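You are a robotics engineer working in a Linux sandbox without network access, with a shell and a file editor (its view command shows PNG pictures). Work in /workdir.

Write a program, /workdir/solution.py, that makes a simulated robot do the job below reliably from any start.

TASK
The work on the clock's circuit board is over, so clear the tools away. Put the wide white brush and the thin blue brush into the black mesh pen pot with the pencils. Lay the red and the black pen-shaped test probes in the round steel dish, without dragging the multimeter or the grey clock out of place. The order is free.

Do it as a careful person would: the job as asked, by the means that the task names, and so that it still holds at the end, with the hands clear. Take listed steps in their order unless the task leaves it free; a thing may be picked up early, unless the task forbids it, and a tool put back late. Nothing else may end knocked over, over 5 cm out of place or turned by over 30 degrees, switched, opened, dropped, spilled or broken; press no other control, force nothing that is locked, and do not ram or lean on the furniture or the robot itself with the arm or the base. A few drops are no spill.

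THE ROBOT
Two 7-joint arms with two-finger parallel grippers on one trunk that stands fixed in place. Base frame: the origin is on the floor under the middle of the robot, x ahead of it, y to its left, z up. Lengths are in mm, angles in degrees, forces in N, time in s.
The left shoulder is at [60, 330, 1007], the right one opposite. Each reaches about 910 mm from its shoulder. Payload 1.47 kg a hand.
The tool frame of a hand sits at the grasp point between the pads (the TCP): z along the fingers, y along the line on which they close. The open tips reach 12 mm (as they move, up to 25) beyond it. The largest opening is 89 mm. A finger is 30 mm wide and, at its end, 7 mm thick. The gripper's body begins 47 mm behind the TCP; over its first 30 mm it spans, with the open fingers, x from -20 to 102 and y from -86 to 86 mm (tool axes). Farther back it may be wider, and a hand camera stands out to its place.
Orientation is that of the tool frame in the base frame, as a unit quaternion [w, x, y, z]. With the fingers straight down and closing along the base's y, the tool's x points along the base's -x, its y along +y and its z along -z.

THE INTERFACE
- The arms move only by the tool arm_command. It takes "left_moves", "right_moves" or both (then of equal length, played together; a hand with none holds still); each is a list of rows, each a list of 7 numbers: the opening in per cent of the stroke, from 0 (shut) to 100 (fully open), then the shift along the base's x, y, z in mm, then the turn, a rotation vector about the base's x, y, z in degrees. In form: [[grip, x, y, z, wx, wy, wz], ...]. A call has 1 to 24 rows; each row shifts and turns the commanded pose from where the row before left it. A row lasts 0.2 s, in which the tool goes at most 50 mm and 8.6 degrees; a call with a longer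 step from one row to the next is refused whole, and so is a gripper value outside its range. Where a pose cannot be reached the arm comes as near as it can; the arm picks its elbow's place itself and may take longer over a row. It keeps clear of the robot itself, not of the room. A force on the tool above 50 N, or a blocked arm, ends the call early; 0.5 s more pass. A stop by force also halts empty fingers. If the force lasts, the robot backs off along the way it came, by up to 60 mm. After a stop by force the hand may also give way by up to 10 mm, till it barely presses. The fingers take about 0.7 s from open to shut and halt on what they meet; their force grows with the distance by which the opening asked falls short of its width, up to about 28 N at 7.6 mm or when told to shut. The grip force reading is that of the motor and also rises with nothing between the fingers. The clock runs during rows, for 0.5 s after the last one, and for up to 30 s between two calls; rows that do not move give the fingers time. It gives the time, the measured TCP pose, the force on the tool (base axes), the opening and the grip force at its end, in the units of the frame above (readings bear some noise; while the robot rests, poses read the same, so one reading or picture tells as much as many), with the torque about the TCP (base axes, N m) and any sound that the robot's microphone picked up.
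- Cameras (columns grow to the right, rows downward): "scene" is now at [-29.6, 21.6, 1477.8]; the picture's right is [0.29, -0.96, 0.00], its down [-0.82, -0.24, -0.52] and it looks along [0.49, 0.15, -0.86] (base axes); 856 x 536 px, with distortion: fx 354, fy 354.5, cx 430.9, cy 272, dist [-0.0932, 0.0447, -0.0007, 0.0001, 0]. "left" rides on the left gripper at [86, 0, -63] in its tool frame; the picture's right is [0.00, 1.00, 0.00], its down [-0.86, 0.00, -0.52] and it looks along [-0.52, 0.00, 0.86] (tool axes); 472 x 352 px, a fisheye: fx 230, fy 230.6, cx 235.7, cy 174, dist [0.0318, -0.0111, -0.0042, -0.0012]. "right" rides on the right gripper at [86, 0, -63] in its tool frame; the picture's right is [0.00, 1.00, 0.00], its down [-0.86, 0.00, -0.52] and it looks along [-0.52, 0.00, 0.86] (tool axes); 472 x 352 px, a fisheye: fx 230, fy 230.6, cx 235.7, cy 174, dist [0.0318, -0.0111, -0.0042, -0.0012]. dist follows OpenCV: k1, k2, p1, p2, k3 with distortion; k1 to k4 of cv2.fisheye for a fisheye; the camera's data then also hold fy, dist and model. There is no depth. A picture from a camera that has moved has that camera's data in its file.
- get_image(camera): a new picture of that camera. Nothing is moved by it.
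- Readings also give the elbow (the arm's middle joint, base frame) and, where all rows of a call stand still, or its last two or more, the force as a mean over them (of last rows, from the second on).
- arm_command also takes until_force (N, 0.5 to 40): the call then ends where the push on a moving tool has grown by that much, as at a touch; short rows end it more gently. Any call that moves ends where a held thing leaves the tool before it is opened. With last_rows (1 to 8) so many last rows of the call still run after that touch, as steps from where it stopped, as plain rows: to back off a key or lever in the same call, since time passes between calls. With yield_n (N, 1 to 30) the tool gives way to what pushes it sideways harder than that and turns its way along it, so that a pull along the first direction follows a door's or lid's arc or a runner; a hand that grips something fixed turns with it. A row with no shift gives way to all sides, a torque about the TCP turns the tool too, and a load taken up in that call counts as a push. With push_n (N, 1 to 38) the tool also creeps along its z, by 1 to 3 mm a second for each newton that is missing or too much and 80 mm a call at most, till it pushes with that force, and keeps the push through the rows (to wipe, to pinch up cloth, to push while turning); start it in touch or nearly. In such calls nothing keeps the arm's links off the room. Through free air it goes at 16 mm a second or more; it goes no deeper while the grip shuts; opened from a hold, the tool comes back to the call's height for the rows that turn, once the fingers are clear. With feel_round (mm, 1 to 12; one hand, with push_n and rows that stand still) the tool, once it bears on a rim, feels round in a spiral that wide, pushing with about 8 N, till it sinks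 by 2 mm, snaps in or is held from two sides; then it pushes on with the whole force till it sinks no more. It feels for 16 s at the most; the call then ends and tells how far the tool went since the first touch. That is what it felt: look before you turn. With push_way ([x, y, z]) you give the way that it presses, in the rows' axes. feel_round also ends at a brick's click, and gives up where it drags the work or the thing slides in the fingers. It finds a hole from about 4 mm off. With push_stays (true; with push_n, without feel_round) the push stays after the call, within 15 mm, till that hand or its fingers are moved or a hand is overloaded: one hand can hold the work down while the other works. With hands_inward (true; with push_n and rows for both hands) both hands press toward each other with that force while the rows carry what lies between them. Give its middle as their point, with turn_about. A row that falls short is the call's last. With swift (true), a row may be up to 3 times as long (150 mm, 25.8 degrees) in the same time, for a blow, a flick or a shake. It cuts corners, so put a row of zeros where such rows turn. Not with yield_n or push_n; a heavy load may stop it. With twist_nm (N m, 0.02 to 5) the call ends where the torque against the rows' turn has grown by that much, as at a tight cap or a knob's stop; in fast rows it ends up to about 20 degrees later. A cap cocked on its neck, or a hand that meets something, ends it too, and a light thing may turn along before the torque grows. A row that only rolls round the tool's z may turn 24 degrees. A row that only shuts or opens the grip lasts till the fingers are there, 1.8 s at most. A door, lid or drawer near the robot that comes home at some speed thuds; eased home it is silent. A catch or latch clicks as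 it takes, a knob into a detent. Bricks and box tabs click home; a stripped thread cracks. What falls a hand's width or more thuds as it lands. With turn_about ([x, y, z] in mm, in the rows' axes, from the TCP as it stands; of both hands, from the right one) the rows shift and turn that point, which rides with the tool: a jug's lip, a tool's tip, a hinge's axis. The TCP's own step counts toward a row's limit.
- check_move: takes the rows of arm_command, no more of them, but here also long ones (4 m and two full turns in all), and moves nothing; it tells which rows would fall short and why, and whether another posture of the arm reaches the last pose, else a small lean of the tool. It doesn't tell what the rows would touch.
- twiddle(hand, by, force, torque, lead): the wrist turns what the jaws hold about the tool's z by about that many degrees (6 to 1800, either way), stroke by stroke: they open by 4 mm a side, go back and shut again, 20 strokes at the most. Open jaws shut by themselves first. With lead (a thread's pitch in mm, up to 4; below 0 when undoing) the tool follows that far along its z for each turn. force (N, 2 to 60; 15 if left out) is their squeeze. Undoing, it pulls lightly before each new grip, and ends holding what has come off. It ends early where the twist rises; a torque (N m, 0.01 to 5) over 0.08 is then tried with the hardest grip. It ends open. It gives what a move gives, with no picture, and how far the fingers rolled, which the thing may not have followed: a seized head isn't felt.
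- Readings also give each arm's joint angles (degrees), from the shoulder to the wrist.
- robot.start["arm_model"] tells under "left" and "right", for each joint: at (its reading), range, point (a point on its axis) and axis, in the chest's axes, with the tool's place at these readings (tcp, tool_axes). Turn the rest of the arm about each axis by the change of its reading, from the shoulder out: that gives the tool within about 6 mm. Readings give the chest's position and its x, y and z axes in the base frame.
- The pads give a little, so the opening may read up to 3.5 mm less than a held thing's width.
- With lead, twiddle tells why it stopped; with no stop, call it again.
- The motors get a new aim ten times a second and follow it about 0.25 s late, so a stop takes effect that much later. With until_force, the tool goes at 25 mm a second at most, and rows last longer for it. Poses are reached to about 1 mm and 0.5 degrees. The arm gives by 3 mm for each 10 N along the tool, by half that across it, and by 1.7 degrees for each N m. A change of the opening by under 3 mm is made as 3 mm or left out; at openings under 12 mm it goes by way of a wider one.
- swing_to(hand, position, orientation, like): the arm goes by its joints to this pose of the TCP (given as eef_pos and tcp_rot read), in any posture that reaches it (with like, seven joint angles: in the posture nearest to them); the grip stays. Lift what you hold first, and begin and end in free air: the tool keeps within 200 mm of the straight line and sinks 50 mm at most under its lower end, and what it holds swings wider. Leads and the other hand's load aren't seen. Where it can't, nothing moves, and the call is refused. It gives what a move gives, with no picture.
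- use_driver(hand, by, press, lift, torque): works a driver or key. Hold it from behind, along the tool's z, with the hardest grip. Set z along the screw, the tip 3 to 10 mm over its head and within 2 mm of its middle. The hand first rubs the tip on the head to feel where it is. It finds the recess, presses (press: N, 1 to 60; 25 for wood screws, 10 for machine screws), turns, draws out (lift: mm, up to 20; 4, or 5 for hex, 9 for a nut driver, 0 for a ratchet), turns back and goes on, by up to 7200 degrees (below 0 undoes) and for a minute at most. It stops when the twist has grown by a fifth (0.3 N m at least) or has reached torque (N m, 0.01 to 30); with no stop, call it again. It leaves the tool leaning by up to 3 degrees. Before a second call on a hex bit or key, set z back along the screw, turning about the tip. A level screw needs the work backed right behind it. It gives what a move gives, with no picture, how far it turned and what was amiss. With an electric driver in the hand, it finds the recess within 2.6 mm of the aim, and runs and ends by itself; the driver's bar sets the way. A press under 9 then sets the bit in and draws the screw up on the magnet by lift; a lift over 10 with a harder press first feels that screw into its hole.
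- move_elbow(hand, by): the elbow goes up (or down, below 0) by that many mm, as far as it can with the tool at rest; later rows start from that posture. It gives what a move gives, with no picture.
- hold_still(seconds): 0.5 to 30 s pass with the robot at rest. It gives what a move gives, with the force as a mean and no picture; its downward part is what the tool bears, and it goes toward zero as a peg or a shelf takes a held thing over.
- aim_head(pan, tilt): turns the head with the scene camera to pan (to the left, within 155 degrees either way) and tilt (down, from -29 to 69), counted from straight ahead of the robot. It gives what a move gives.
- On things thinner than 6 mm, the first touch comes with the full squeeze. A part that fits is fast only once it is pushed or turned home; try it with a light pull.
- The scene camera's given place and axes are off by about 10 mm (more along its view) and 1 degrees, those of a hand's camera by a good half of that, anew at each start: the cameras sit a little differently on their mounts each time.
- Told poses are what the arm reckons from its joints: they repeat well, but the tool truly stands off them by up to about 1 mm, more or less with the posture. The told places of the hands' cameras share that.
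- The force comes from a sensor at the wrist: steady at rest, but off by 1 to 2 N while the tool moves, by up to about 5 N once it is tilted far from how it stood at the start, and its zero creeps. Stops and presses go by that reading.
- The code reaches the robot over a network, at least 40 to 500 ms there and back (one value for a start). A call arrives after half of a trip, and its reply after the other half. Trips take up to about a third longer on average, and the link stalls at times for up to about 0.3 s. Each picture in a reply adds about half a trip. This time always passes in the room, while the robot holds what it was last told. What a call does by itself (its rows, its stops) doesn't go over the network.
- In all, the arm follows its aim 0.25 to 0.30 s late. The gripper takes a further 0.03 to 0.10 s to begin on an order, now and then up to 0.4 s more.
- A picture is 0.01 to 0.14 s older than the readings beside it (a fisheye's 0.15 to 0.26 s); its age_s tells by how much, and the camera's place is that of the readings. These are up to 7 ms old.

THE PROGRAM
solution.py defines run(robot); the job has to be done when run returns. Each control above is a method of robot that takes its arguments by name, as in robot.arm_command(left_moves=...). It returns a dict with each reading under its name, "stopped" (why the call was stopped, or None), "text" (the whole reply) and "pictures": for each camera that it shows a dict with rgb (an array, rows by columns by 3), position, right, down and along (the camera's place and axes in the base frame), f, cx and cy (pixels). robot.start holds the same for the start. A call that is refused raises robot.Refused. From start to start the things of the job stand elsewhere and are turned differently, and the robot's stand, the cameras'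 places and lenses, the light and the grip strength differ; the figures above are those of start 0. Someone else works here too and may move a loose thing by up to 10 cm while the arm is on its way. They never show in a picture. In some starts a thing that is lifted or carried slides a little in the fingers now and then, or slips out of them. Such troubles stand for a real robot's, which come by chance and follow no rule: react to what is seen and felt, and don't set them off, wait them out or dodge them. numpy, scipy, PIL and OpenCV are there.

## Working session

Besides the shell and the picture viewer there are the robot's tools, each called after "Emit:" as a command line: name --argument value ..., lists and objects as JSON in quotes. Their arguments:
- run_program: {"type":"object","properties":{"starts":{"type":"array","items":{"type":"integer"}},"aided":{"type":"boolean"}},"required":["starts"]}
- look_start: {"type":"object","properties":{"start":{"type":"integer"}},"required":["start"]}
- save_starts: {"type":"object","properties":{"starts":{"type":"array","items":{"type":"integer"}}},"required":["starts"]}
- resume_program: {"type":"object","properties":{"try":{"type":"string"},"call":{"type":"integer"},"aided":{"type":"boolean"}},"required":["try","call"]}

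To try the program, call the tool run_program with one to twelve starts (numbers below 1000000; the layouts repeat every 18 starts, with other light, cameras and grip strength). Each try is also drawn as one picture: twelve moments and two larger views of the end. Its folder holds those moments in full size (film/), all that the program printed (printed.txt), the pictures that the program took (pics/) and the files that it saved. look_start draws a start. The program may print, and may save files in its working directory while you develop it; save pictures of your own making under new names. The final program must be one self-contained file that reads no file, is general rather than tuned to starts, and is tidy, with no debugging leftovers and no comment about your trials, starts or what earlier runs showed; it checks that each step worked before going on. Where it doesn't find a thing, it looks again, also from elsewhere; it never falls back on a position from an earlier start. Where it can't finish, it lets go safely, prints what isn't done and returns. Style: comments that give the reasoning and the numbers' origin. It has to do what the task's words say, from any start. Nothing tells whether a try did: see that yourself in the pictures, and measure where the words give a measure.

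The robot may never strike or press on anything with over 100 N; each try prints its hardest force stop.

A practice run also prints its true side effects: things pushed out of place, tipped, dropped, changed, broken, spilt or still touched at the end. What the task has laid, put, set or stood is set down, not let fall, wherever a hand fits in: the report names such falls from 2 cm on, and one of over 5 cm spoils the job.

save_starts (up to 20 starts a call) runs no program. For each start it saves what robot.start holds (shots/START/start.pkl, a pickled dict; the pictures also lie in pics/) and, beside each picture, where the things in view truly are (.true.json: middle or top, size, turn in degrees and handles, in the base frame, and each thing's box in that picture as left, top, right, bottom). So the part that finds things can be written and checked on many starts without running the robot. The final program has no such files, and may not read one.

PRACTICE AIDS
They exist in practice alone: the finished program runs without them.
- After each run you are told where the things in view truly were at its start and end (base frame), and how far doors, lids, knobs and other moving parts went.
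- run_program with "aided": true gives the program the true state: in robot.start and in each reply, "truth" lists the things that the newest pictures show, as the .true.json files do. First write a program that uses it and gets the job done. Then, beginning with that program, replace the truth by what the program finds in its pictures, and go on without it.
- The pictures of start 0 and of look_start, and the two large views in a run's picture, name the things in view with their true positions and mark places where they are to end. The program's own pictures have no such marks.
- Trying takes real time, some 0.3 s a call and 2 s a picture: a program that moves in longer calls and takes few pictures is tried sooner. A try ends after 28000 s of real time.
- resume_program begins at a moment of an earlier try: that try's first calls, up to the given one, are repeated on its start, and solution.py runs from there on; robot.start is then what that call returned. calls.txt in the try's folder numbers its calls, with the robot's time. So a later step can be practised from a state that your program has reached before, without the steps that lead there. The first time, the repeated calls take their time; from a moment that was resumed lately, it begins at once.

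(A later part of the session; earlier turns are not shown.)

```bash
cd /workdir; ls; wc -l src/*.py; cat src/a_head.py src/b_view.py
```

```text
build.py
dev
mont.py
pics
runs
shots
show.py
solution.py
src
start0
tab.py
v
  156 src/a_head.py
  191 src/b_view.py
  224 src/c_find.py
  174 src/d_arm.py
  102 src/e_desk.py
  244 src/f_plan.py
  452 src/g_job.py
 1543 total
"""Clear the tools away: both brushes into the pen pot, both test probes into the steel dish.

The hand cameras survey the desk and calibrate themselves on the pattern of its mat. Each tool is
then found, gripped, checked in the hand, set down by touch and looked at again; whatever is not
where it belongs afterwards is taken up anew. Lengths are in mm, angles in degrees, forces in N.
"""
from dataclasses import dataclass
from functools import lru_cache
from itertools import combinations, product

import cv2
import numpy as np
from scipy.ndimage import distance_transform_edt, map_coordinates
from scipy.optimize import least_squares
from scipy.spatial.transform import Rotation

UP = np.array([0.0, 0.0, 1.0])
CAMERA_AT = np.array([86.0, 0.0, -63.0])    # in the tool frame, from the robot's description

# The two containers, measured in the pictures; heights count from the mat.
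POT_RADIUS, POT_HEIGHT, POT_FLOOR = 40.0, 96.0, 4.0
DISH_RADIUS, DISH_HEIGHT, DISH_FLOOR_RADIUS, DISH_FLOOR = 75.5, 41.0, 56.0, 14.0
MAT_WIDTH = 900.0
CLUTTER_HEIGHT = 44.0                       # clock, mouse, meter and keyboard are all lower


@dataclass(frozen=True)
class Shape:
    """A long thin thing. Places along it count from its middle toward its tip or bristles."""
    name: str
    half_length: float
    half_width: float
    half_height: float
    parts: tuple        # (from, to, half width, colour), the main part first
    gaps: tuple         # (from, to, colour): that colour must have ended here
    least: float        # the score from which it counts as seen
    telling: tuple = ()     # the parts without which something else may pass for it


# Sizes as measured in the pictures.
RED_PROBE = Shape("red probe", 56, 6.5, 5.5,
                  ((-44, 22, 4.7, "red"), (-58, -46, 3, "red"), (24, 37, 3.2, "red"), (-72, -62, 1.5, "red"),
                   (40, 55, 0.7, "glint")), ((41, 58, "red"),), 0.35)
BLACK_PROBE = Shape("black probe", 56, 6.5, 5.5,
                    ((-44, 22, 4.5, "black"), (-58, -46, 2.8, "black"), (24, 38, 3, "black"), (40, 55, 1, "black"),
                     (40, 55, 0.7, "glint")), ((58, 70, "black"), (-58, -44, "glint")), 0.36)
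BLUE_BRUSH = Shape("blue brush", 84, 3.5, 3, ((-83, 45, 2.6, "blue"), (73, 83, 2.5, "yellow")),
                   ((-100, -86, "blue"), (48, 62, "blue")), 0.4)
WHITE_BRUSH = Shape("white brush", 89, 13.5, 4,
                    ((-63, -15, 9, "white"), (-15, 20, 7, "white"), (20, 32, 12, "white"),
                     (-85, -66, 7, "yellow"), (57, 88, 13, "yellow")),
                    ((-101, -90, "yellow"), (-63, -52, "yellow"), (91, 101, "yellow")), 0.42, (4,))
PENCILS = (Shape("yellow pencil", 76, 4, 4, ((-70, 70, 3.5, "yellow"),), (), 0.2),
           Shape("green pencil", 76, 4, 4, ((-70, 60, 3.5, "green"),), (), 0.2))


@dataclass
class Stick:
    """Where such a thing is: its middle and the unit vector toward its tip."""
    shape: Shape
    centre: np.ndarray
    axis: np.ndarray
    score: float = 0.0

    def at(self, along):
        return self.centre + np.multiply.outer(along, self.axis)

    def line(self, step=4.0):
        half = self.shape.half_length
        return self.at(np.linspace(-half, half, int(2 * half / step) + 1))

    def distance(self, points):
        half = self.shape.half_length
        return norm(points - self.at(np.clip((points - self.centre) @ self.axis, -half, half)))

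    def apart(self, other):
        """How far the ends of the two lie from each other, at the worse end."""
        return norm(self.line()[[0, -1]] - other.line()[[0, -1]]).max()


def norm(v):
    return np.linalg.norm(v, axis=-1)


def unit(v):
    return v / (norm(v)[..., None] + 1e-9)


def heading(degrees):
    a = np.radians(degrees)
    return np.stack([np.cos(a), np.sin(a), np.zeros_like(a)], -1)


def turn(axis, degrees):
    return Rotation.from_rotvec(np.multiply.outer(degrees, axis), degrees=True).as_matrix()


def angle_between(a, b):
    """The angle of the turn from one orientation to the other."""
    return np.degrees(np.arccos(np.clip(((a * b).sum((-2, -1)) - 1) / 2, -1, 1)))


def frame(z, x):
    """The orientation with this z axis whose x axis is nearest to the given one."""
    z = unit(z)
    y = unit(np.cross(z, x))
    return np.stack([np.cross(y, z), y, z], -1)


def grid(xs, ys, z):
    return np.stack(np.broadcast_arrays(xs[:, None], ys[None, :], z), -1).astype(float)


def ramp(value, low, high):
    return np.clip((value - low) / (high - low), 0, 1)


def blur(image, sigma):
    return cv2.GaussianBlur(image, (0, 0), sigma)


def mean_seen(values, axis, unseen=0.0):
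    """The mean over what is in view (not NaN), or the given value where nothing is."""
    count = np.isfinite(values).sum(axis)
    return np.where(count > 0, np.nansum(values, axis) / np.maximum(count, 1), unseen)


def tip_reach(gap):
    """How far the finger tips stand out beyond the TCP; measured by touching the desk."""
    return float(np.interp(gap, [0, 12, 25, 40, 60, 89], [24.3, 24.8, 25, 24, 21, 12]))


def hand_boxes(gap):
    """The hand as boxes (low corner, high corner) in the tool frame, from side views of it."""
    half, tip = gap / 2, tip_reach(gap)
    finger = [(half, half + 8, tip - 10, tip), (half, half + 13, tip - 43, tip - 10),
              (half, half + 26, tip - 52, tip - 43), (half, half + 39, tip - 61, tip - 52),
              (0, min(half + 52, 88), -58, tip - 61)]
    boxes = [((-15, min(s * a, s * b), low), (15, max(s * a, s * b), high))
             for a, b, low, high in finger for s in (1, -1)]
    boxes += [((-22, -55, -78), (38, 55, -47)), ((-42, -55, -250), (42, 55, -78)),
              ((38, -18, -104), (110, 18, -50))]
    return np.array(boxes, float)


@lru_cache(maxsize=None)
def hand_points(gap):
    """Points all over the hand's surface, closer together on the fingers."""
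    points = []
    for low, high in hand_boxes(gap):
        counts = np.ceil((high - low) / (5 if high[2] > -40 else 12)).astype(int) + 1
        box = np.array(list(product(*map(np.linspace, low, high, counts))))
        points.append(box[((box == low) | (box == high)).any(1)])
    return np.vstack(points)


# ---------------------------------------------------------------------------------- pictures

class View:
    """One picture of a hand camera, with a map per colour of how well each pixel fits it."""

    def __init__(self, picture, tcp, tool, gap):
        self.picture, self.tcp, self.tool, self.gap = picture, tcp, tool, gap
        self.rgb = picture["rgb"].astype(np.float32)
        self.maps = {}
        self.remount(np.zeros(6))

    def remount(self, mount):
        """Correct the told place of the camera by a shift and a turn in its own axes."""
        told = np.array([self.picture[k] for k in ("right", "down", "along")])
        self.position = self.picture["position"] + mount[:3] @ told
        self.axes = Rotation.from_rotvec(mount[3:6], degrees=True).as_matrix() @ told

    def project(self, points):
        p = self.picture
        x = ((points - self.position) @ self.axes.T).astype(np.float32)
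        r = np.hypot(x[..., 0], x[..., 1]) + 1e-6
        angle = np.minimum(np.arctan2(r, x[..., 2]), 1.6)
        scale = angle * np.polyval(np.float32([*p["dist"][3::-1], 1]), angle * angle) / r
        return x[..., :2] * scale[..., None] * np.float32([p["f"], p["fy"]]) + np.float32([p["cx"], p["cy"]])

    def on_plane(self, pixels, z):
        p = self.picture
        lens = np.array([[p["f"], 0, p["cx"]], [0, p["fy"], p["cy"]], [0, 0, 1]])
        xy = cv2.fisheye.undistortPoints(pixels.reshape(-1, 1, 2).astype(float), lens, np.array(p["dist"], float))
        rays = np.c_[xy[:, 0], np.ones(len(xy))] @ self.axes
        return self.position + rays * ((z - self.position[2]) / rays[:, 2:])

    def usable(self):
        """1 where the picture shows the room, NaN on the own hand and on the lens's dim rim."""
        rows, columns = self.rgb.shape[:2]
        hidden = np.zeros((rows, columns), np.uint8)
        steps = np.array(list(product(np.linspace(0, 1, 4), repeat=3)))
        for low, high in hand_boxes(self.gap)[:-2]:
            pixels = self.project(self.tcp + (low + steps * (high - low)) @ self.tool.T)
            cv2.fillConvexPoly(hidden, cv2.convexHull(pixels.astype(np.int32)), 1)
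        hidden = cv2.dilate(hidden, np.ones((9, 9), np.uint8))
        v, u = np.ogrid[:rows, :columns]
        rim = np.hypot(u - self.picture["cx"], v - self.picture["cy"]) > 1.03 * self.picture["f"]
        return np.where((hidden > 0) | rim, np.nan, 1).astype(np.float32)

    def read(self, image, points):
        """The image's values where the points appear, NaN outside of it."""
        pixels = self.project(points).reshape(-1, 2)
        padded = np.resize(pixels, (len(pixels) // 1024 + 1, 1024, 2))
        values = cv2.remap(image, padded, None, cv2.INTER_LINEAR, borderValue=(np.nan,) * 4)
        return values.reshape(-1, *image.shape[2:])[:len(pixels)].reshape(points.shape[:-1] + image.shape[2:])

    def sample(self, colour, points):
        return self.read(self.maps[colour], points)

    def tones(self, gains):
        """Brightness, brightness without the mat's thin white lines, and excess of blue."""
        rgb = blur(self.rgb * gains, 0.9)
        light = rgb.mean(2)
        ground = blur(cv2.morphologyEx(light, cv2.MORPH_OPEN, np.ones((7, 7))), 1.0)
        return light, ground, rgb[..., 2] - rgb[..., :2].mean(2)

    def classify(self, palette):
        """Colours are judged against the mat's, which takes out the light and the colour cast."""
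        r, g, b = np.log(blur(self.rgb * palette.gains, 0.6) + 4).transpose(2, 0, 1)
        light, ground, blue = self.tones(palette.gains)
        usable = self.usable()
        # Black plastic is as dark as the mat, but has only half of its blue tinge: 0 on the mat
        # and on its lines, about 1 on the plastic, 2 on anything plain grey or white.
        dull = (palette.tinge(light, ground) - blue) / (0.11 * ground + 1)
        spots = self.read(np.dstack([ground, dull]) * usable[..., None], palette.spots)
        matlike = np.abs(spots[:, 1]) < 0.5
        level = np.median(spots[matlike, 0]) if matlike.sum() > 300 else palette.level
        maps = {"red": ramp(r - g, 0.3, 0.7) * ramp(r - b, 0.2, 0.5),
                "blue": ramp(b - r, 0.42, 0.75) * ramp(g - r, 0.0, 0.12),
                "yellow": ramp(g - b, 0.12, 0.35) * ramp(r - g, -0.05, 0.03) * ramp(r - g, 0.75, 0.55),
                "green": ramp(g - r, 0.12, 0.35) * ramp(g - b, -0.05, 0.05),
                "white": (ramp(light / level, 1.0, 1.8) * ramp(np.abs(r - b - 0.08), 0.3, 0.18)
                          * np.maximum(ramp(dull, 0.8, 1.4), ramp(light / level, 2.8, 3.4))),
                "glint": ramp(light / (ground + 1), 1.1, 1.8),
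                "dull": np.clip(dull, -0.5, 1.5),
                "not mat": np.clip(dull, -0.5, 1.2),
                "light": np.log(blur(self.rgb.mean(2), 0.6) + 10)}
        coloured = np.maximum.reduce([maps[c] for c in ("red", "yellow", "green")])
        maps["black"] = maps["not mat"] * (1 - coloured) * ramp(ground / level, 2.8, 2.0)
        maps["dark"] = maps["not mat"] * ramp(light / level, 3.0, 1.8)
        maps["mat"] = blur(ramp(np.abs(dull), 0.7, 0.3) * ramp(ground / level, 1.9, 1.5), 1.0)
        self.maps = {name: (image * usable).astype(np.float32) for name, image in maps.items()}

    def disc(self, centre, radius):
        """The pixels that a level disc covers."""
        outline = self.project(centre + radius * heading(np.arange(0, 360, 10.0)))
        return cv2.fillPoly(np.zeros(self.rgb.shape[:2], np.uint8), [outline.astype(np.int32)], 1) > 0

    def mark_dish(self, dish):
        """On steel the black probe is told by being darker than what is round it, not by its tinge."""
        light = np.log(blur(self.rgb.max(2), 0.8) + 10)
        size = 2 * int(11 * self.picture["f"] / norm(dish - self.position)) + 3
        # Opening takes the highlight off the probe, closing then takes the probe off the steel.
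        light = cv2.morphologyEx(light, cv2.MORPH_OPEN, np.ones((5, 5)))
        steel = cv2.morphologyEx(light, cv2.MORPH_CLOSE, cv2.getStructuringElement(cv2.MORPH_ELLIPSE, (size, size)))
        dark = ramp(steel - light, 0.08, 0.4) * (1 - self.maps["red"])
        # The dish's wall is a dark band itself, so nothing is concluded there.
        whole = self.disc(dish + UP * DISH_HEIGHT, DISH_RADIUS + 3) | self.disc(dish, DISH_FLOOR_RADIUS + 6)
        floor = self.disc(dish + UP * DISH_FLOOR, DISH_FLOOR_RADIUS - 2) & self.disc(dish + UP * DISH_HEIGHT, DISH_RADIUS - 3)
        self.maps["black"][whole] = self.maps["not mat"][whole] = np.where(floor, dark, np.nan)[whole]


class Palette:
    """How the mat looks to one camera, learnt from the desk's middle, most of which it covers."""

    def __init__(self, views, spots):
        self.spots = spots
        seen = np.vstack([v.read(blur(v.rgb, 1.5) * v.usable()[..., None], spots) for v in views])
        seen = seen[np.isfinite(seen[:, 1])]
        dark = seen[seen[:, 1] < np.percentile(seen[:, 1], 60)]
        chroma = np.log((dark[:, ::2] + 1) / (dark[:, 1:2] + 1))
        # Among the dark things the mat is the bluer cluster.
        blueness = chroma[:, 1] - chroma[:, 0]
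        middle = np.median(chroma[blueness > np.percentile(blueness, 55)], 0)
        for _ in range(5):
            middle = chroma[norm(chroma - middle) < 0.05].mean(0)
        # With the mat's log(R/G) at -0.08 and its log(B/G) at 0.19, white things come out white.
        self.gains = np.exp([-0.08 - middle[0], 0, 0.19 - middle[1]]).astype(np.float32)
        tones = np.vstack([v.read(np.dstack(v.tones(self.gains)) * v.usable()[..., None], spots) for v in views])
        light, ground, blue = tones[np.isfinite(tones[:, 0])].T
        self.level = np.median(ground[np.abs(blue / (ground + 1) - 0.25) < 0.05])
        self.weights = np.array([0.24, 0.1, 0.0])
        for width in (0.07, 0.05, 0.05):
            mat = (np.abs(blue - self.tinge(light, ground)) < width * (ground + 5)) & (ground < 1.5 * self.level)
            terms = np.c_[ground, light - ground, np.ones_like(light)]
            self.weights = np.linalg.lstsq(terms[mat], blue[mat], rcond=None)[0]

    def tinge(self, light, ground):
        """The excess of blue that the mat would have at this brightness."""
        a, b, c = self.weights.astype(np.float32)
        return a * ground + b * (light - ground) + c


def match_patches(views, plane, reach):
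    """Pixel pairs that show the same bit of pattern, found on views laid flat onto the plane."""
    half, flat, pairs = 20, [], []
    for view in views:
        grey = view.read(np.log(view.rgb.mean(2) + 20) * view.usable(), plane)
        steep = norm(plane - view.position) < 1.6 * (view.position[2] - plane[0, 0, 2])
        good = (np.isfinite(grey) & steep).astype(np.uint8)
        grey = np.nan_to_num(grey, nan=np.nanmean(grey))
        good = cv2.erode(good, np.ones((2 * half + 1,) * 2, np.uint8), borderValue=0)
        good[:half + reach] = good[-half - reach - 1:] = good[:, :half + reach] = good[:, -half - reach - 1:] = 0
        flat.append((blur(grey, 0.8) - blur(grey, 4), good))
    for i, j in combinations(range(len(views)), 2):
        corners = cv2.goodFeaturesToTrack(flat[i][0], 80, 0.01, 18, mask=flat[i][1] & flat[j][1], blockSize=15)
        found = []
        for u, v in [] if corners is None else corners[:, 0].astype(int):
            wide = half + reach
            fit = cv2.matchTemplate(flat[j][0][v - wide:v + wide + 1, u - wide:u + wide + 1],
                                    flat[i][0][v - half:v + half + 1, u - half:u + half + 1], cv2.TM_CCOEFF_NORMED)
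            _, best, _, (du, dv) = cv2.minMaxLoc(fit)
            if best > 0.7 and 0 < min(du, dv) and max(du, dv) < 2 * reach:
                peak = [d - reach + (a - c) / (2 * (a - 2 * b + c) - 1e-9)
                        for d, (a, b, c) in ((dv, fit[dv - 1:dv + 2, du]), (du, fit[dv, du - 1:du + 2]))]
                found.append((plane[v, u], plane[v, u] + [*peak, 0]))
        if found:
            here, there = np.array(found).transpose(1, 0, 2)
            pairs.append((views[i], views[i].project(here), views[j], views[j].project(there)))
    return pairs


def calibrate(views, xs, ys, floor):
    """The camera's mount and the mat's height at which all views agree on the mat's pattern.

    Returns both, and the median disagreement that is left (infinite with too few matches).
    """
    def errors(x):
        for view in views:
            view.remount(x)
        apart = [(a.on_plane(pa, x[6]) - b.on_plane(pb, x[6]))[:, :2].ravel() for a, pa, b, pb in pairs]
        # The mount is off by some 5 mm and half a degree, as the description has it.
        return np.concatenate(apart + [x[:3] / 5, x[3:6] / 0.5])

    x = np.r_[np.zeros(6), floor]
    for reach, noise in ((26, 1.5), (6, 0.6)):
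        for view in views:
            view.remount(x)
        pairs = match_patches(views, grid(xs, ys, x[6]), reach)
        if sum(len(pair[1]) for pair in pairs) < 25:
            return np.zeros(6), floor, np.inf
        x = least_squares(errors, x, loss="cauchy", f_scale=noise).x
    return x[:6], x[6], np.median(norm(errors(x)[:-6].reshape(-1, 2)))
```

```bash
cd /workdir; cat src/c_find.py src/e_desk.py
```

```text
# ---------------------------------------------------------------------------------- finding things

NOT_BESIDE = {"black": "not mat"}     # black only tells where plain mat lies on both sides


def seen_by(views, colour, points):
    """One row of samples per view."""
    return np.array([view.sample(colour, points) for view in views])


def stick_scores(shape, views, centres, axes):
    """For each pose, how much more the parts show their colours than their flanks do.

    Returns the scores and, per pose, in how many views the whole stick is seen (a fraction).
    """
    total, weight, trust = 0.0, 0.0, 1.0
    sideways = [unit(np.cross(axes, centres - view.position)) for view in views]
    # Colour bleeds by a pixel or two, hence the flanks lie three pixels outside.
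    margins = [3 * norm(centres.mean(0) - view.position) / view.picture["f"] for view in views]
    for part, (start, end, half, colour) in enumerate(shape.parts):
        along = np.linspace(start, end, int((end - start) / 4) + 2)
        line = centres[:, None] + along[:, None] * axes[:, None]
        points = [line[:, :, None] + np.c_[[0, -0.9 * half, 0.9 * half, -half - margin, half + margin]] * side[:, None, None]
                  for side, margin in zip(sideways, margins)]
        values = np.array([np.concatenate([view.sample(colour, p[:, :, :3]),
                                           view.sample(NOT_BESIDE.get(colour, colour), p[:, :, 3:])], -1)
                           for view, p in zip(views, points)])
        seen = np.isfinite(values).all(-1)
        sums = np.where(seen[..., None], values, 0).sum(2)
        # The weaker edge and the stronger flank count: so the score peaks on the centre line, and
        # the border of a broad thing scores nothing.
        ridge = (0.6 * sums[..., 0] + 0.4 * sums[..., 1:3].min(-1)
                 - 0.75 * sums[..., 3:].max(-1) - 0.25 * sums[..., 3:].min(-1))
        total = total + ridge.sum(0) * (end - start) / len(along)
        weight = weight + seen.sum((0, 2)) * (end - start) / len(along)
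        if part in shape.telling:
            trust = trust * (0.4 + 0.6 * ramp((ridge.sum(0) + 0.3) / (seen.sum((0, 2)) + 1), 0, 0.3))
    length = sum(end - start for start, end, _, _ in shape.parts)
    cover = weight / length
    for start, end, colour in shape.gaps:
        line = centres[:, None] + np.linspace(start, end, 5)[:, None] * axes[:, None]
        total = total - 0.6 * (end - start) * np.nansum(seen_by(views, colour, line), (0, 2)) / 5
    # What is mostly hidden must not win on the strength of a few pixels.
    return trust * total / (length * np.maximum(cover, 0.5 * len(views))), cover


def refine(guess, views, directions, spread, ground=None, slide=True):
    """Move both ends of a stick along the given directions till it fits best (cross-entropy search).

    The ends stay on or above the ground, a function that gives its height at points.
    """
    shape, random = guess.shape, np.random.default_rng(0)
    directions = np.array(directions, float)
    ends = guess.line()[[0, -1]]

    def poses(x):
        moved = ends + x[:, :1, None] * guess.axis + x[:, 1:].reshape(len(x), 2, -1) @ directions
        if ground:
            moved[..., 2] = np.maximum(moved[..., 2], ground(moved) + shape.half_height)
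        return moved.mean(1), unit(moved[:, 1] - moved[:, 0])

    mean = np.zeros(1 + 2 * len(directions))
    scatter = spread ** 2 * np.diag([4.0 if slide else 1e-6] + [1.0] * (len(mean) - 1))
    for _ in range(5 + 2 * len(mean)):
        x = mean + random.standard_normal((70, len(mean))) @ np.linalg.cholesky(scatter).T
        steps = x[np.argsort(stick_scores(shape, views, *poses(x))[0])[-12:]] - mean
        mean, scatter = mean + steps.mean(0), 0.6 * steps.T @ steps / len(steps) + 0.3 * scatter
    centre, axis = poses(mean[None])
    return Stick(shape, centre[0], axis[0], stick_scores(shape, views, centre, axis)[0][0])


def best_of(shape, views, centres, axes, count):
    """The best of many poses, leaving out those that nearly repeat a better one."""
    scores = np.concatenate([stick_scores(shape, views, centres[i:i + 500], axes[i:i + 500])[0]
                             for i in range(0, len(centres), 500)])
    sticks = []
    for i in np.argsort(-scores)[:60 * count]:
        stick = Stick(shape, centres[i], axes[i], scores[i])
        if len(sticks) < count and all(stick.apart(other) > 15 for other in sticks):
            sticks.append(stick)
    return sticks


def find_lying(shape, views, ground, xs, ys):
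    """Search a grid of 2 mm for a stick that lies on the ground or on the clutter."""
    floor = np.min(ground(grid(xs, ys, 0)))
    start, end, half, colour = shape.parts[0]
    u = grid(*[np.arange(-(end - start) / 2 - 8, (end - start) / 2 + 9, 2.0)] * 2, 0)
    u -= u.mean((0, 1))
    centres, axes = [], []
    for height in (shape.half_height, 16, 28, 40):
        plane = grid(xs, ys, floor + height)
        flat, beside = [(np.nansum(v, 0) / np.maximum(np.isfinite(v).sum(0), 0.5 * len(views))).astype(np.float32)
                        for v in (seen_by(views, c, plane) for c in (colour, NOT_BESIDE.get(colour, colour)))]
        best, angles = np.full(flat.shape, -1.0), np.zeros(flat.shape)
        for angle in range(0, 180, 6):
            along, across = np.abs(u @ heading(angle)) < (end - start) / 2, u @ heading(angle + 90)
            bands = [along * np.exp(-((across - offset) / width) ** 2)
                     for offset, width in ((0, 0.7 * half + 1), (half + 5.5, 2), (-half - 5.5, 2))]
            middle, left, right = [cv2.filter2D(image, -1, band / band.sum())
                                   for image, band in zip((flat, beside, beside), bands)]
            ridge = middle - np.maximum(left, right)
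            angles[ridge > best] = angle
            best = np.maximum(best, ridge)
        peaks = np.argwhere(best == cv2.dilate(best, np.ones((7, 7))))
        for i, j in sorted(peaks, key=lambda peak: -best[tuple(peak)])[:8]:
            for sign, shift, slope in product((1, -1), (-24, -12, 0, 12, 24), (-0.2, 0, 0.2) if height > 10 else (0,)):
                axes.append(unit(sign * heading(angles[i, j]) + slope * UP))
                centres.append(plane[i, j] + (shift - (start + end) / 2) * axes[-1])
    best = max((settle(guess, views, ground) for guess in best_of(shape, views, np.array(centres), np.array(axes), 3)),
               key=lambda stick: stick.score)
    # The line is the easy part; where the stick ends on it, and which way it points, is tried anew.
    line = best.at(np.arange(-40.0, 41, 4))
    again = [settle(best_of(shape, views, line, np.tile(sign * best.axis, (len(line), 1)), 1)[0], views, ground)
             for sign in (1, -1)]
    return max(again + [best], key=lambda stick: stick.score)


def settle(guess, views, ground):
    """Refine a guess both as lying on the ground, which is far likelier, and as raised off it."""
    across = unit(np.cross(UP, guess.axis))
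    sunk = Stick(guess.shape, guess.centre * [1, 1, 0], np.cross(across, UP))
    flat, raised = refine(sunk, views, [across], 3, ground), refine(guess, views, [across, UP], 4, ground)
    return raised if 0.88 * raised.score > flat.score else flat


def find_standing(shape, views, pot):
    """Search the poses in which a stick stands on the pot's floor and leans on or in its rim."""
    spots = np.vstack([heading(np.arange(0, 360, step)) * r for r, step in ((34, 12), (24, 20), (12, 45))])
    feet = np.repeat(pot + spots + UP * (POT_FLOOR + 2), len(spots), 0)
    axes = unit(np.tile(pot + spots + UP * POT_HEIGHT, (len(spots), 1)) - feet)
    found = [refine(guess, views, np.eye(3)[:2], 3, slide=len(shape.parts) > 1)
             for guess in best_of(shape, views, feet + shape.half_length * axes, axes, 3)]
    return max(found, key=lambda stick: stick.score)


def find_raised(shape, views, spot):
    """Search the space above a spot for a stick in any direction, as across or against the pot."""
    start, end, _, colour = shape.parts[0]
    space = spot + np.vstack([grid(*[np.arange(-140, 141, 4)] * 2, z).reshape(-1, 3) for z in range(10, 160, 4)])
    # Only points on the stick show its colour in all views; lines are drawn through pairs of them.
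    samples = seen_by(views, colour, space)
    points = space[np.argsort(np.where(np.isnan(samples), -0.4, -samples).max(0) - mean_seen(samples, 0))[:150]]
    first, second = np.random.default_rng(0).choice(points, (2, 400))
    axes = unit(second - first + 1e-3)
    support = (norm(np.cross(points - first[:, None], axes[:, None])) < 5).sum(1)
    poses = [(first[i] + sign * axes[i] * (shift - (start + end) / 2), sign * axes[i])
             for i, sign, shift in product(np.argsort(-support)[:40], (1, -1), range(-60, 61, 12))]
    guesses = best_of(shape, views, *map(np.array, zip(*poses)), 2)
    return max((refine(guess, views, frame(guess.axis, heading(20.0) + UP).T[:2], 3) for guess in guesses),
               key=lambda stick: stick.score)


def best_place(score, spots, step):
    """The best of the spots, climbed from the four best apart to a third of a millimetre."""
    values, results = score(spots), []
    for _ in range(4):
        place, fine = spots[np.argmax(values)], step
        values[norm(spots - place) < 4 * step] = -np.inf
        while fine > 0.4:
            fine /= 2
            near = place + grid(*[np.arange(-2, 3) * fine] * 2, 0).reshape(-1, 3)
            scores = score(near)
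            place = near[np.argmax(scores)]
        results.append((scores.max(), place))
    return max(results, key=lambda result: result[0])


def rings(views, colour, spots, radii, height):
    """Samples on circles round each spot, by view, spot, bearing and radius."""
    offsets = heading(np.arange(0, 360, 12.0))[:, None] * np.array(radii, float)[:, None] + UP * height
    return seen_by(views, colour, spots[:, None, None] + offsets)


def share(values):
    """The mean over views and bearings, lessened where under half of them are in view."""
    return np.nansum(values, (0, 2)) / np.maximum(np.isfinite(values).sum((0, 2)), 0.5 * values[:, 0].size)


def find_pot(views, floor, xs, ys):
    """The mesh is all but transparent; the solid floor disc and the wire of the rim are not.

    Their contrast is capped, so that it has to be there all round. The green pencil, which shows
    within 25 mm of the pot's middle from any side, tells it from other round things.
    """
    green = [cv2.dilate(blur(np.nan_to_num(view.maps["green"]), 1), np.ones((41, 41))) for view in views]

    def score(spots):
        disc = rings(views, "dark", spots, (20, POT_RADIUS - 5, POT_RADIUS + 4), POT_FLOOR)
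        rim = rings(views, "dark", spots, (POT_RADIUS - 5, POT_RADIUS - 0.5, POT_RADIUS + 4), POT_HEIGHT)
        contrasts = disc[..., :2].mean(-1) - disc[..., 2], rim[..., 1] - rim[..., ::2].mean(-1)
        pencil = mean_seen(np.array([view.read(image, spots + UP * 70) for view, image in zip(views, green)]), 0)
        return sum(share(np.tanh(1.5 * contrast)) for contrast in contrasts) * (0.15 + 0.35 * ramp(pencil, 0, 0.4))
    return best_place(score, grid(xs, ys, floor).reshape(-1, 3), xs[1] - xs[0])


def find_dish(views, floor, xs, ys):
    """Steel mirrors the room, so it may be bright or dark; but it is never as blue as the mat."""
    def score(spots):
        rim = rings(views, "dull", spots, (DISH_RADIUS - 12, DISH_RADIUS - 3, DISH_RADIUS + 3), DISH_HEIGHT)
        edge = rings(views, "light", spots, (DISH_RADIUS - 1.5, DISH_RADIUS + 1.5), DISH_HEIGHT)
        return (0.5 * share(rim[..., :2].mean(-1) - rim[..., 2])
                + 0.5 * share(np.minimum(np.abs(edge[..., 0] - edge[..., 1]), 0.6)))
    return best_place(score, grid(xs, ys, floor).reshape(-1, 3), xs[1] - xs[0])


def clutter_heights(views, floor, xs, ys, without=None):
    """How high things may stand on each cell: a point through which a view sees the mat is empty.

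    Cells that fewer than two views show are NaN. One stick may be left out of the clutter.
    """
    images = [view.maps["mat"].copy() for view in views]
    for view, image in zip(views, images if without else []):
        ends = view.project(without.line()[[0, -1]]).round().astype(int).tolist()
        width = (2 * without.shape.half_width + 3) * view.picture["f"] / norm(without.centre - view.position)
        cv2.line(image, *ends, 1.0, int(width) + 4)
    heights = np.zeros((len(xs), len(ys)))
    for height in np.arange(4.0, CLUTTER_HEIGHT + 1, 4.0):
        plane = grid(xs, ys, floor + height - 2)
        heights[np.max([np.nan_to_num(view.read(image, plane)) for view, image in zip(views, images)], 0) < 0.6] = height
    heights[np.isfinite(seen_by(views, "mat", grid(xs, ys, floor + 20))).sum(0) < 2] = np.nan
    return heights


# ---------------------------------------------------------------------------------- the desk

def outline_distance(points, centre, outline):
    """The distance from a body of revolution whose wall runs through these (radius, height) pairs."""
    flat = np.stack([norm(points[..., :2] - centre[:2]), points[..., 2] - centre[2]], -1)
    distance = np.inf
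    for a, b in zip(np.array(outline[:-1]), np.array(outline[1:])):
        along = np.clip((flat - a) @ (b - a) / ((b - a) @ (b - a)), 0, 1)
        distance = np.minimum(distance, norm(flat - a - along[..., None] * (b - a)))
    return distance


class Desk:
    """What is known of the desk: the mat, the clutter on it, the two containers and the sticks."""

    xs, ys = np.arange(360.0, 940, 2), np.arange(-380.0, 700, 2)    # all that the arms reach of it

    def __init__(self, floor):
        self.floor = floor
        self.heights = np.full((len(self.xs), len(self.ys)), CLUTTER_HEIGHT)
        self.front, self.right, self.left = self.xs[0], self.ys[0], self.ys[-1]
        self.pot = self.dish = self.field = None
        self.sticks = {}

    def window(self, spot, reach, step=2):
        """The grid's coordinates within reach of a spot."""
        return [values[np.abs(values - middle) <= reach][::step // 2] for values, middle in zip((self.xs, self.ys), spot)]

    def map_clutter(self, views, xs, ys, without=None):
        heights = clutter_heights(views, self.floor, xs, ys, without)
        cells = np.ix_(np.isin(self.xs, xs), np.isin(self.ys, ys))
        self.heights[cells] = np.where(np.isnan(heights), self.heights[cells], heights)
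        self.field = None

    def find_edges(self):
        bare = cv2.morphologyEx(np.uint8(self.heights == 0), cv2.MORPH_OPEN, np.ones((15, 15)))
        i, j = np.nonzero(bare)
        if len(i) < 10000:
            raise Setback("the mat was not found")
        # The mat's printed border, 10 mm wide, does not count as bare.
        self.front, self.right = self.xs[i.min()] - 10, self.ys[j.min()] - 10
        self.left = self.right + MAT_WIDTH

    def clutter_distance(self, points):
        """The distance from the mapped clutter, negative inside it. Leads are too low to count."""
        if self.field is None:
            heights, cells = self.heights * (self.heights > 12), grid(self.xs, self.ys, 0)
            heights[self.xs < self.front] = 0
            for centre, radius in ((self.pot, POT_RADIUS), (self.dish, DISH_RADIUS)):
                if centre is not None:
                    heights[norm(cells[..., :2] - centre[:2]) < radius + 4] = 0
            solid = heights[..., None] > np.arange(0, CLUTTER_HEIGHT + 40, 4)
            self.field = (distance_transform_edt(~solid, (2, 2, 4)) - distance_transform_edt(solid, (2, 2, 4))).astype("f4")
        index = (points - [self.xs[0], self.ys[0], self.floor + 2]) / [2, 2, 4]
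        return map_coordinates(self.field, np.moveaxis(index, -1, 0), order=1, mode="nearest") - 1

    def things_distance(self, points, ignore=None):
        """The distance from the containers' walls and from all sticks but the one being handled."""
        distance = np.full(points.shape[:-1], 99.0)
        if self.pot is not None:
            wall = outline_distance(points, self.pot, [(POT_RADIUS - 1, 0), (POT_RADIUS - 1, POT_HEIGHT)])
            distance = np.minimum(distance, wall - 2)
        if self.dish is not None:
            wall = outline_distance(points, self.dish, [(DISH_FLOOR_RADIUS, DISH_FLOOR), (DISH_RADIUS - 1, DISH_HEIGHT)])
            distance = np.minimum(distance, wall - 1)
        for shape, stick in self.sticks.items():
            if shape is not ignore:
                distance = np.minimum(distance, stick.distance(points) - shape.half_width)
        return distance

    def room_distance(self, points):
        """Only the mat is mapped; what stands round it is kept clear of as blocks along its edges."""
        far = 1e4
        blocks = [((self.front + 110, -far, -far), (far, self.right - 35, self.floor + 150)),     # jug
                  ((self.front + 230, -far, -far), (far, self.right - 170, far)),                 # computer
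                  ((self.front + 460, -far, -far), (far, far, far)),                              # screen, lamp
                  ((-far, self.left + 85, -far), (far, far, far)),                                # wall
                  ((-far, self.left - 110, -far), (self.front - 20, far, self.floor + 160))]      # bed
        return np.min([norm(points - np.clip(points, low, high)) for low, high in blocks], 0)

    def mat(self, points):
        """The mat's height under the points."""
        return np.full(points.shape[:-1], self.floor)

    def bowl(self, points):
        """How high the points of a thing in the dish must be: over its floor, its wall or its rim."""
        radius = norm(points[..., :2] - self.dish[:2])
        return self.floor + np.interp(radius, [DISH_FLOOR_RADIUS, DISH_RADIUS], [DISH_FLOOR, DISH_HEIGHT])

    def over_dish(self, points):
        return self.dish is not None and norm(points[..., :2] - self.dish[:2]) < DISH_RADIUS

    def ground(self, points):
        """The height of the mat, or of the dish's floor, under the points."""
        return self.mat(points) + DISH_FLOOR * self.over_dish(points)

    def cell(self, points):
        """The clutter's height at the points."""
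        index = (points[..., :2] - [self.xs[0], self.ys[0]]) / 2
        return map_coordinates(self.heights, np.moveaxis(index, -1, 0), order=0, mode="nearest")
```

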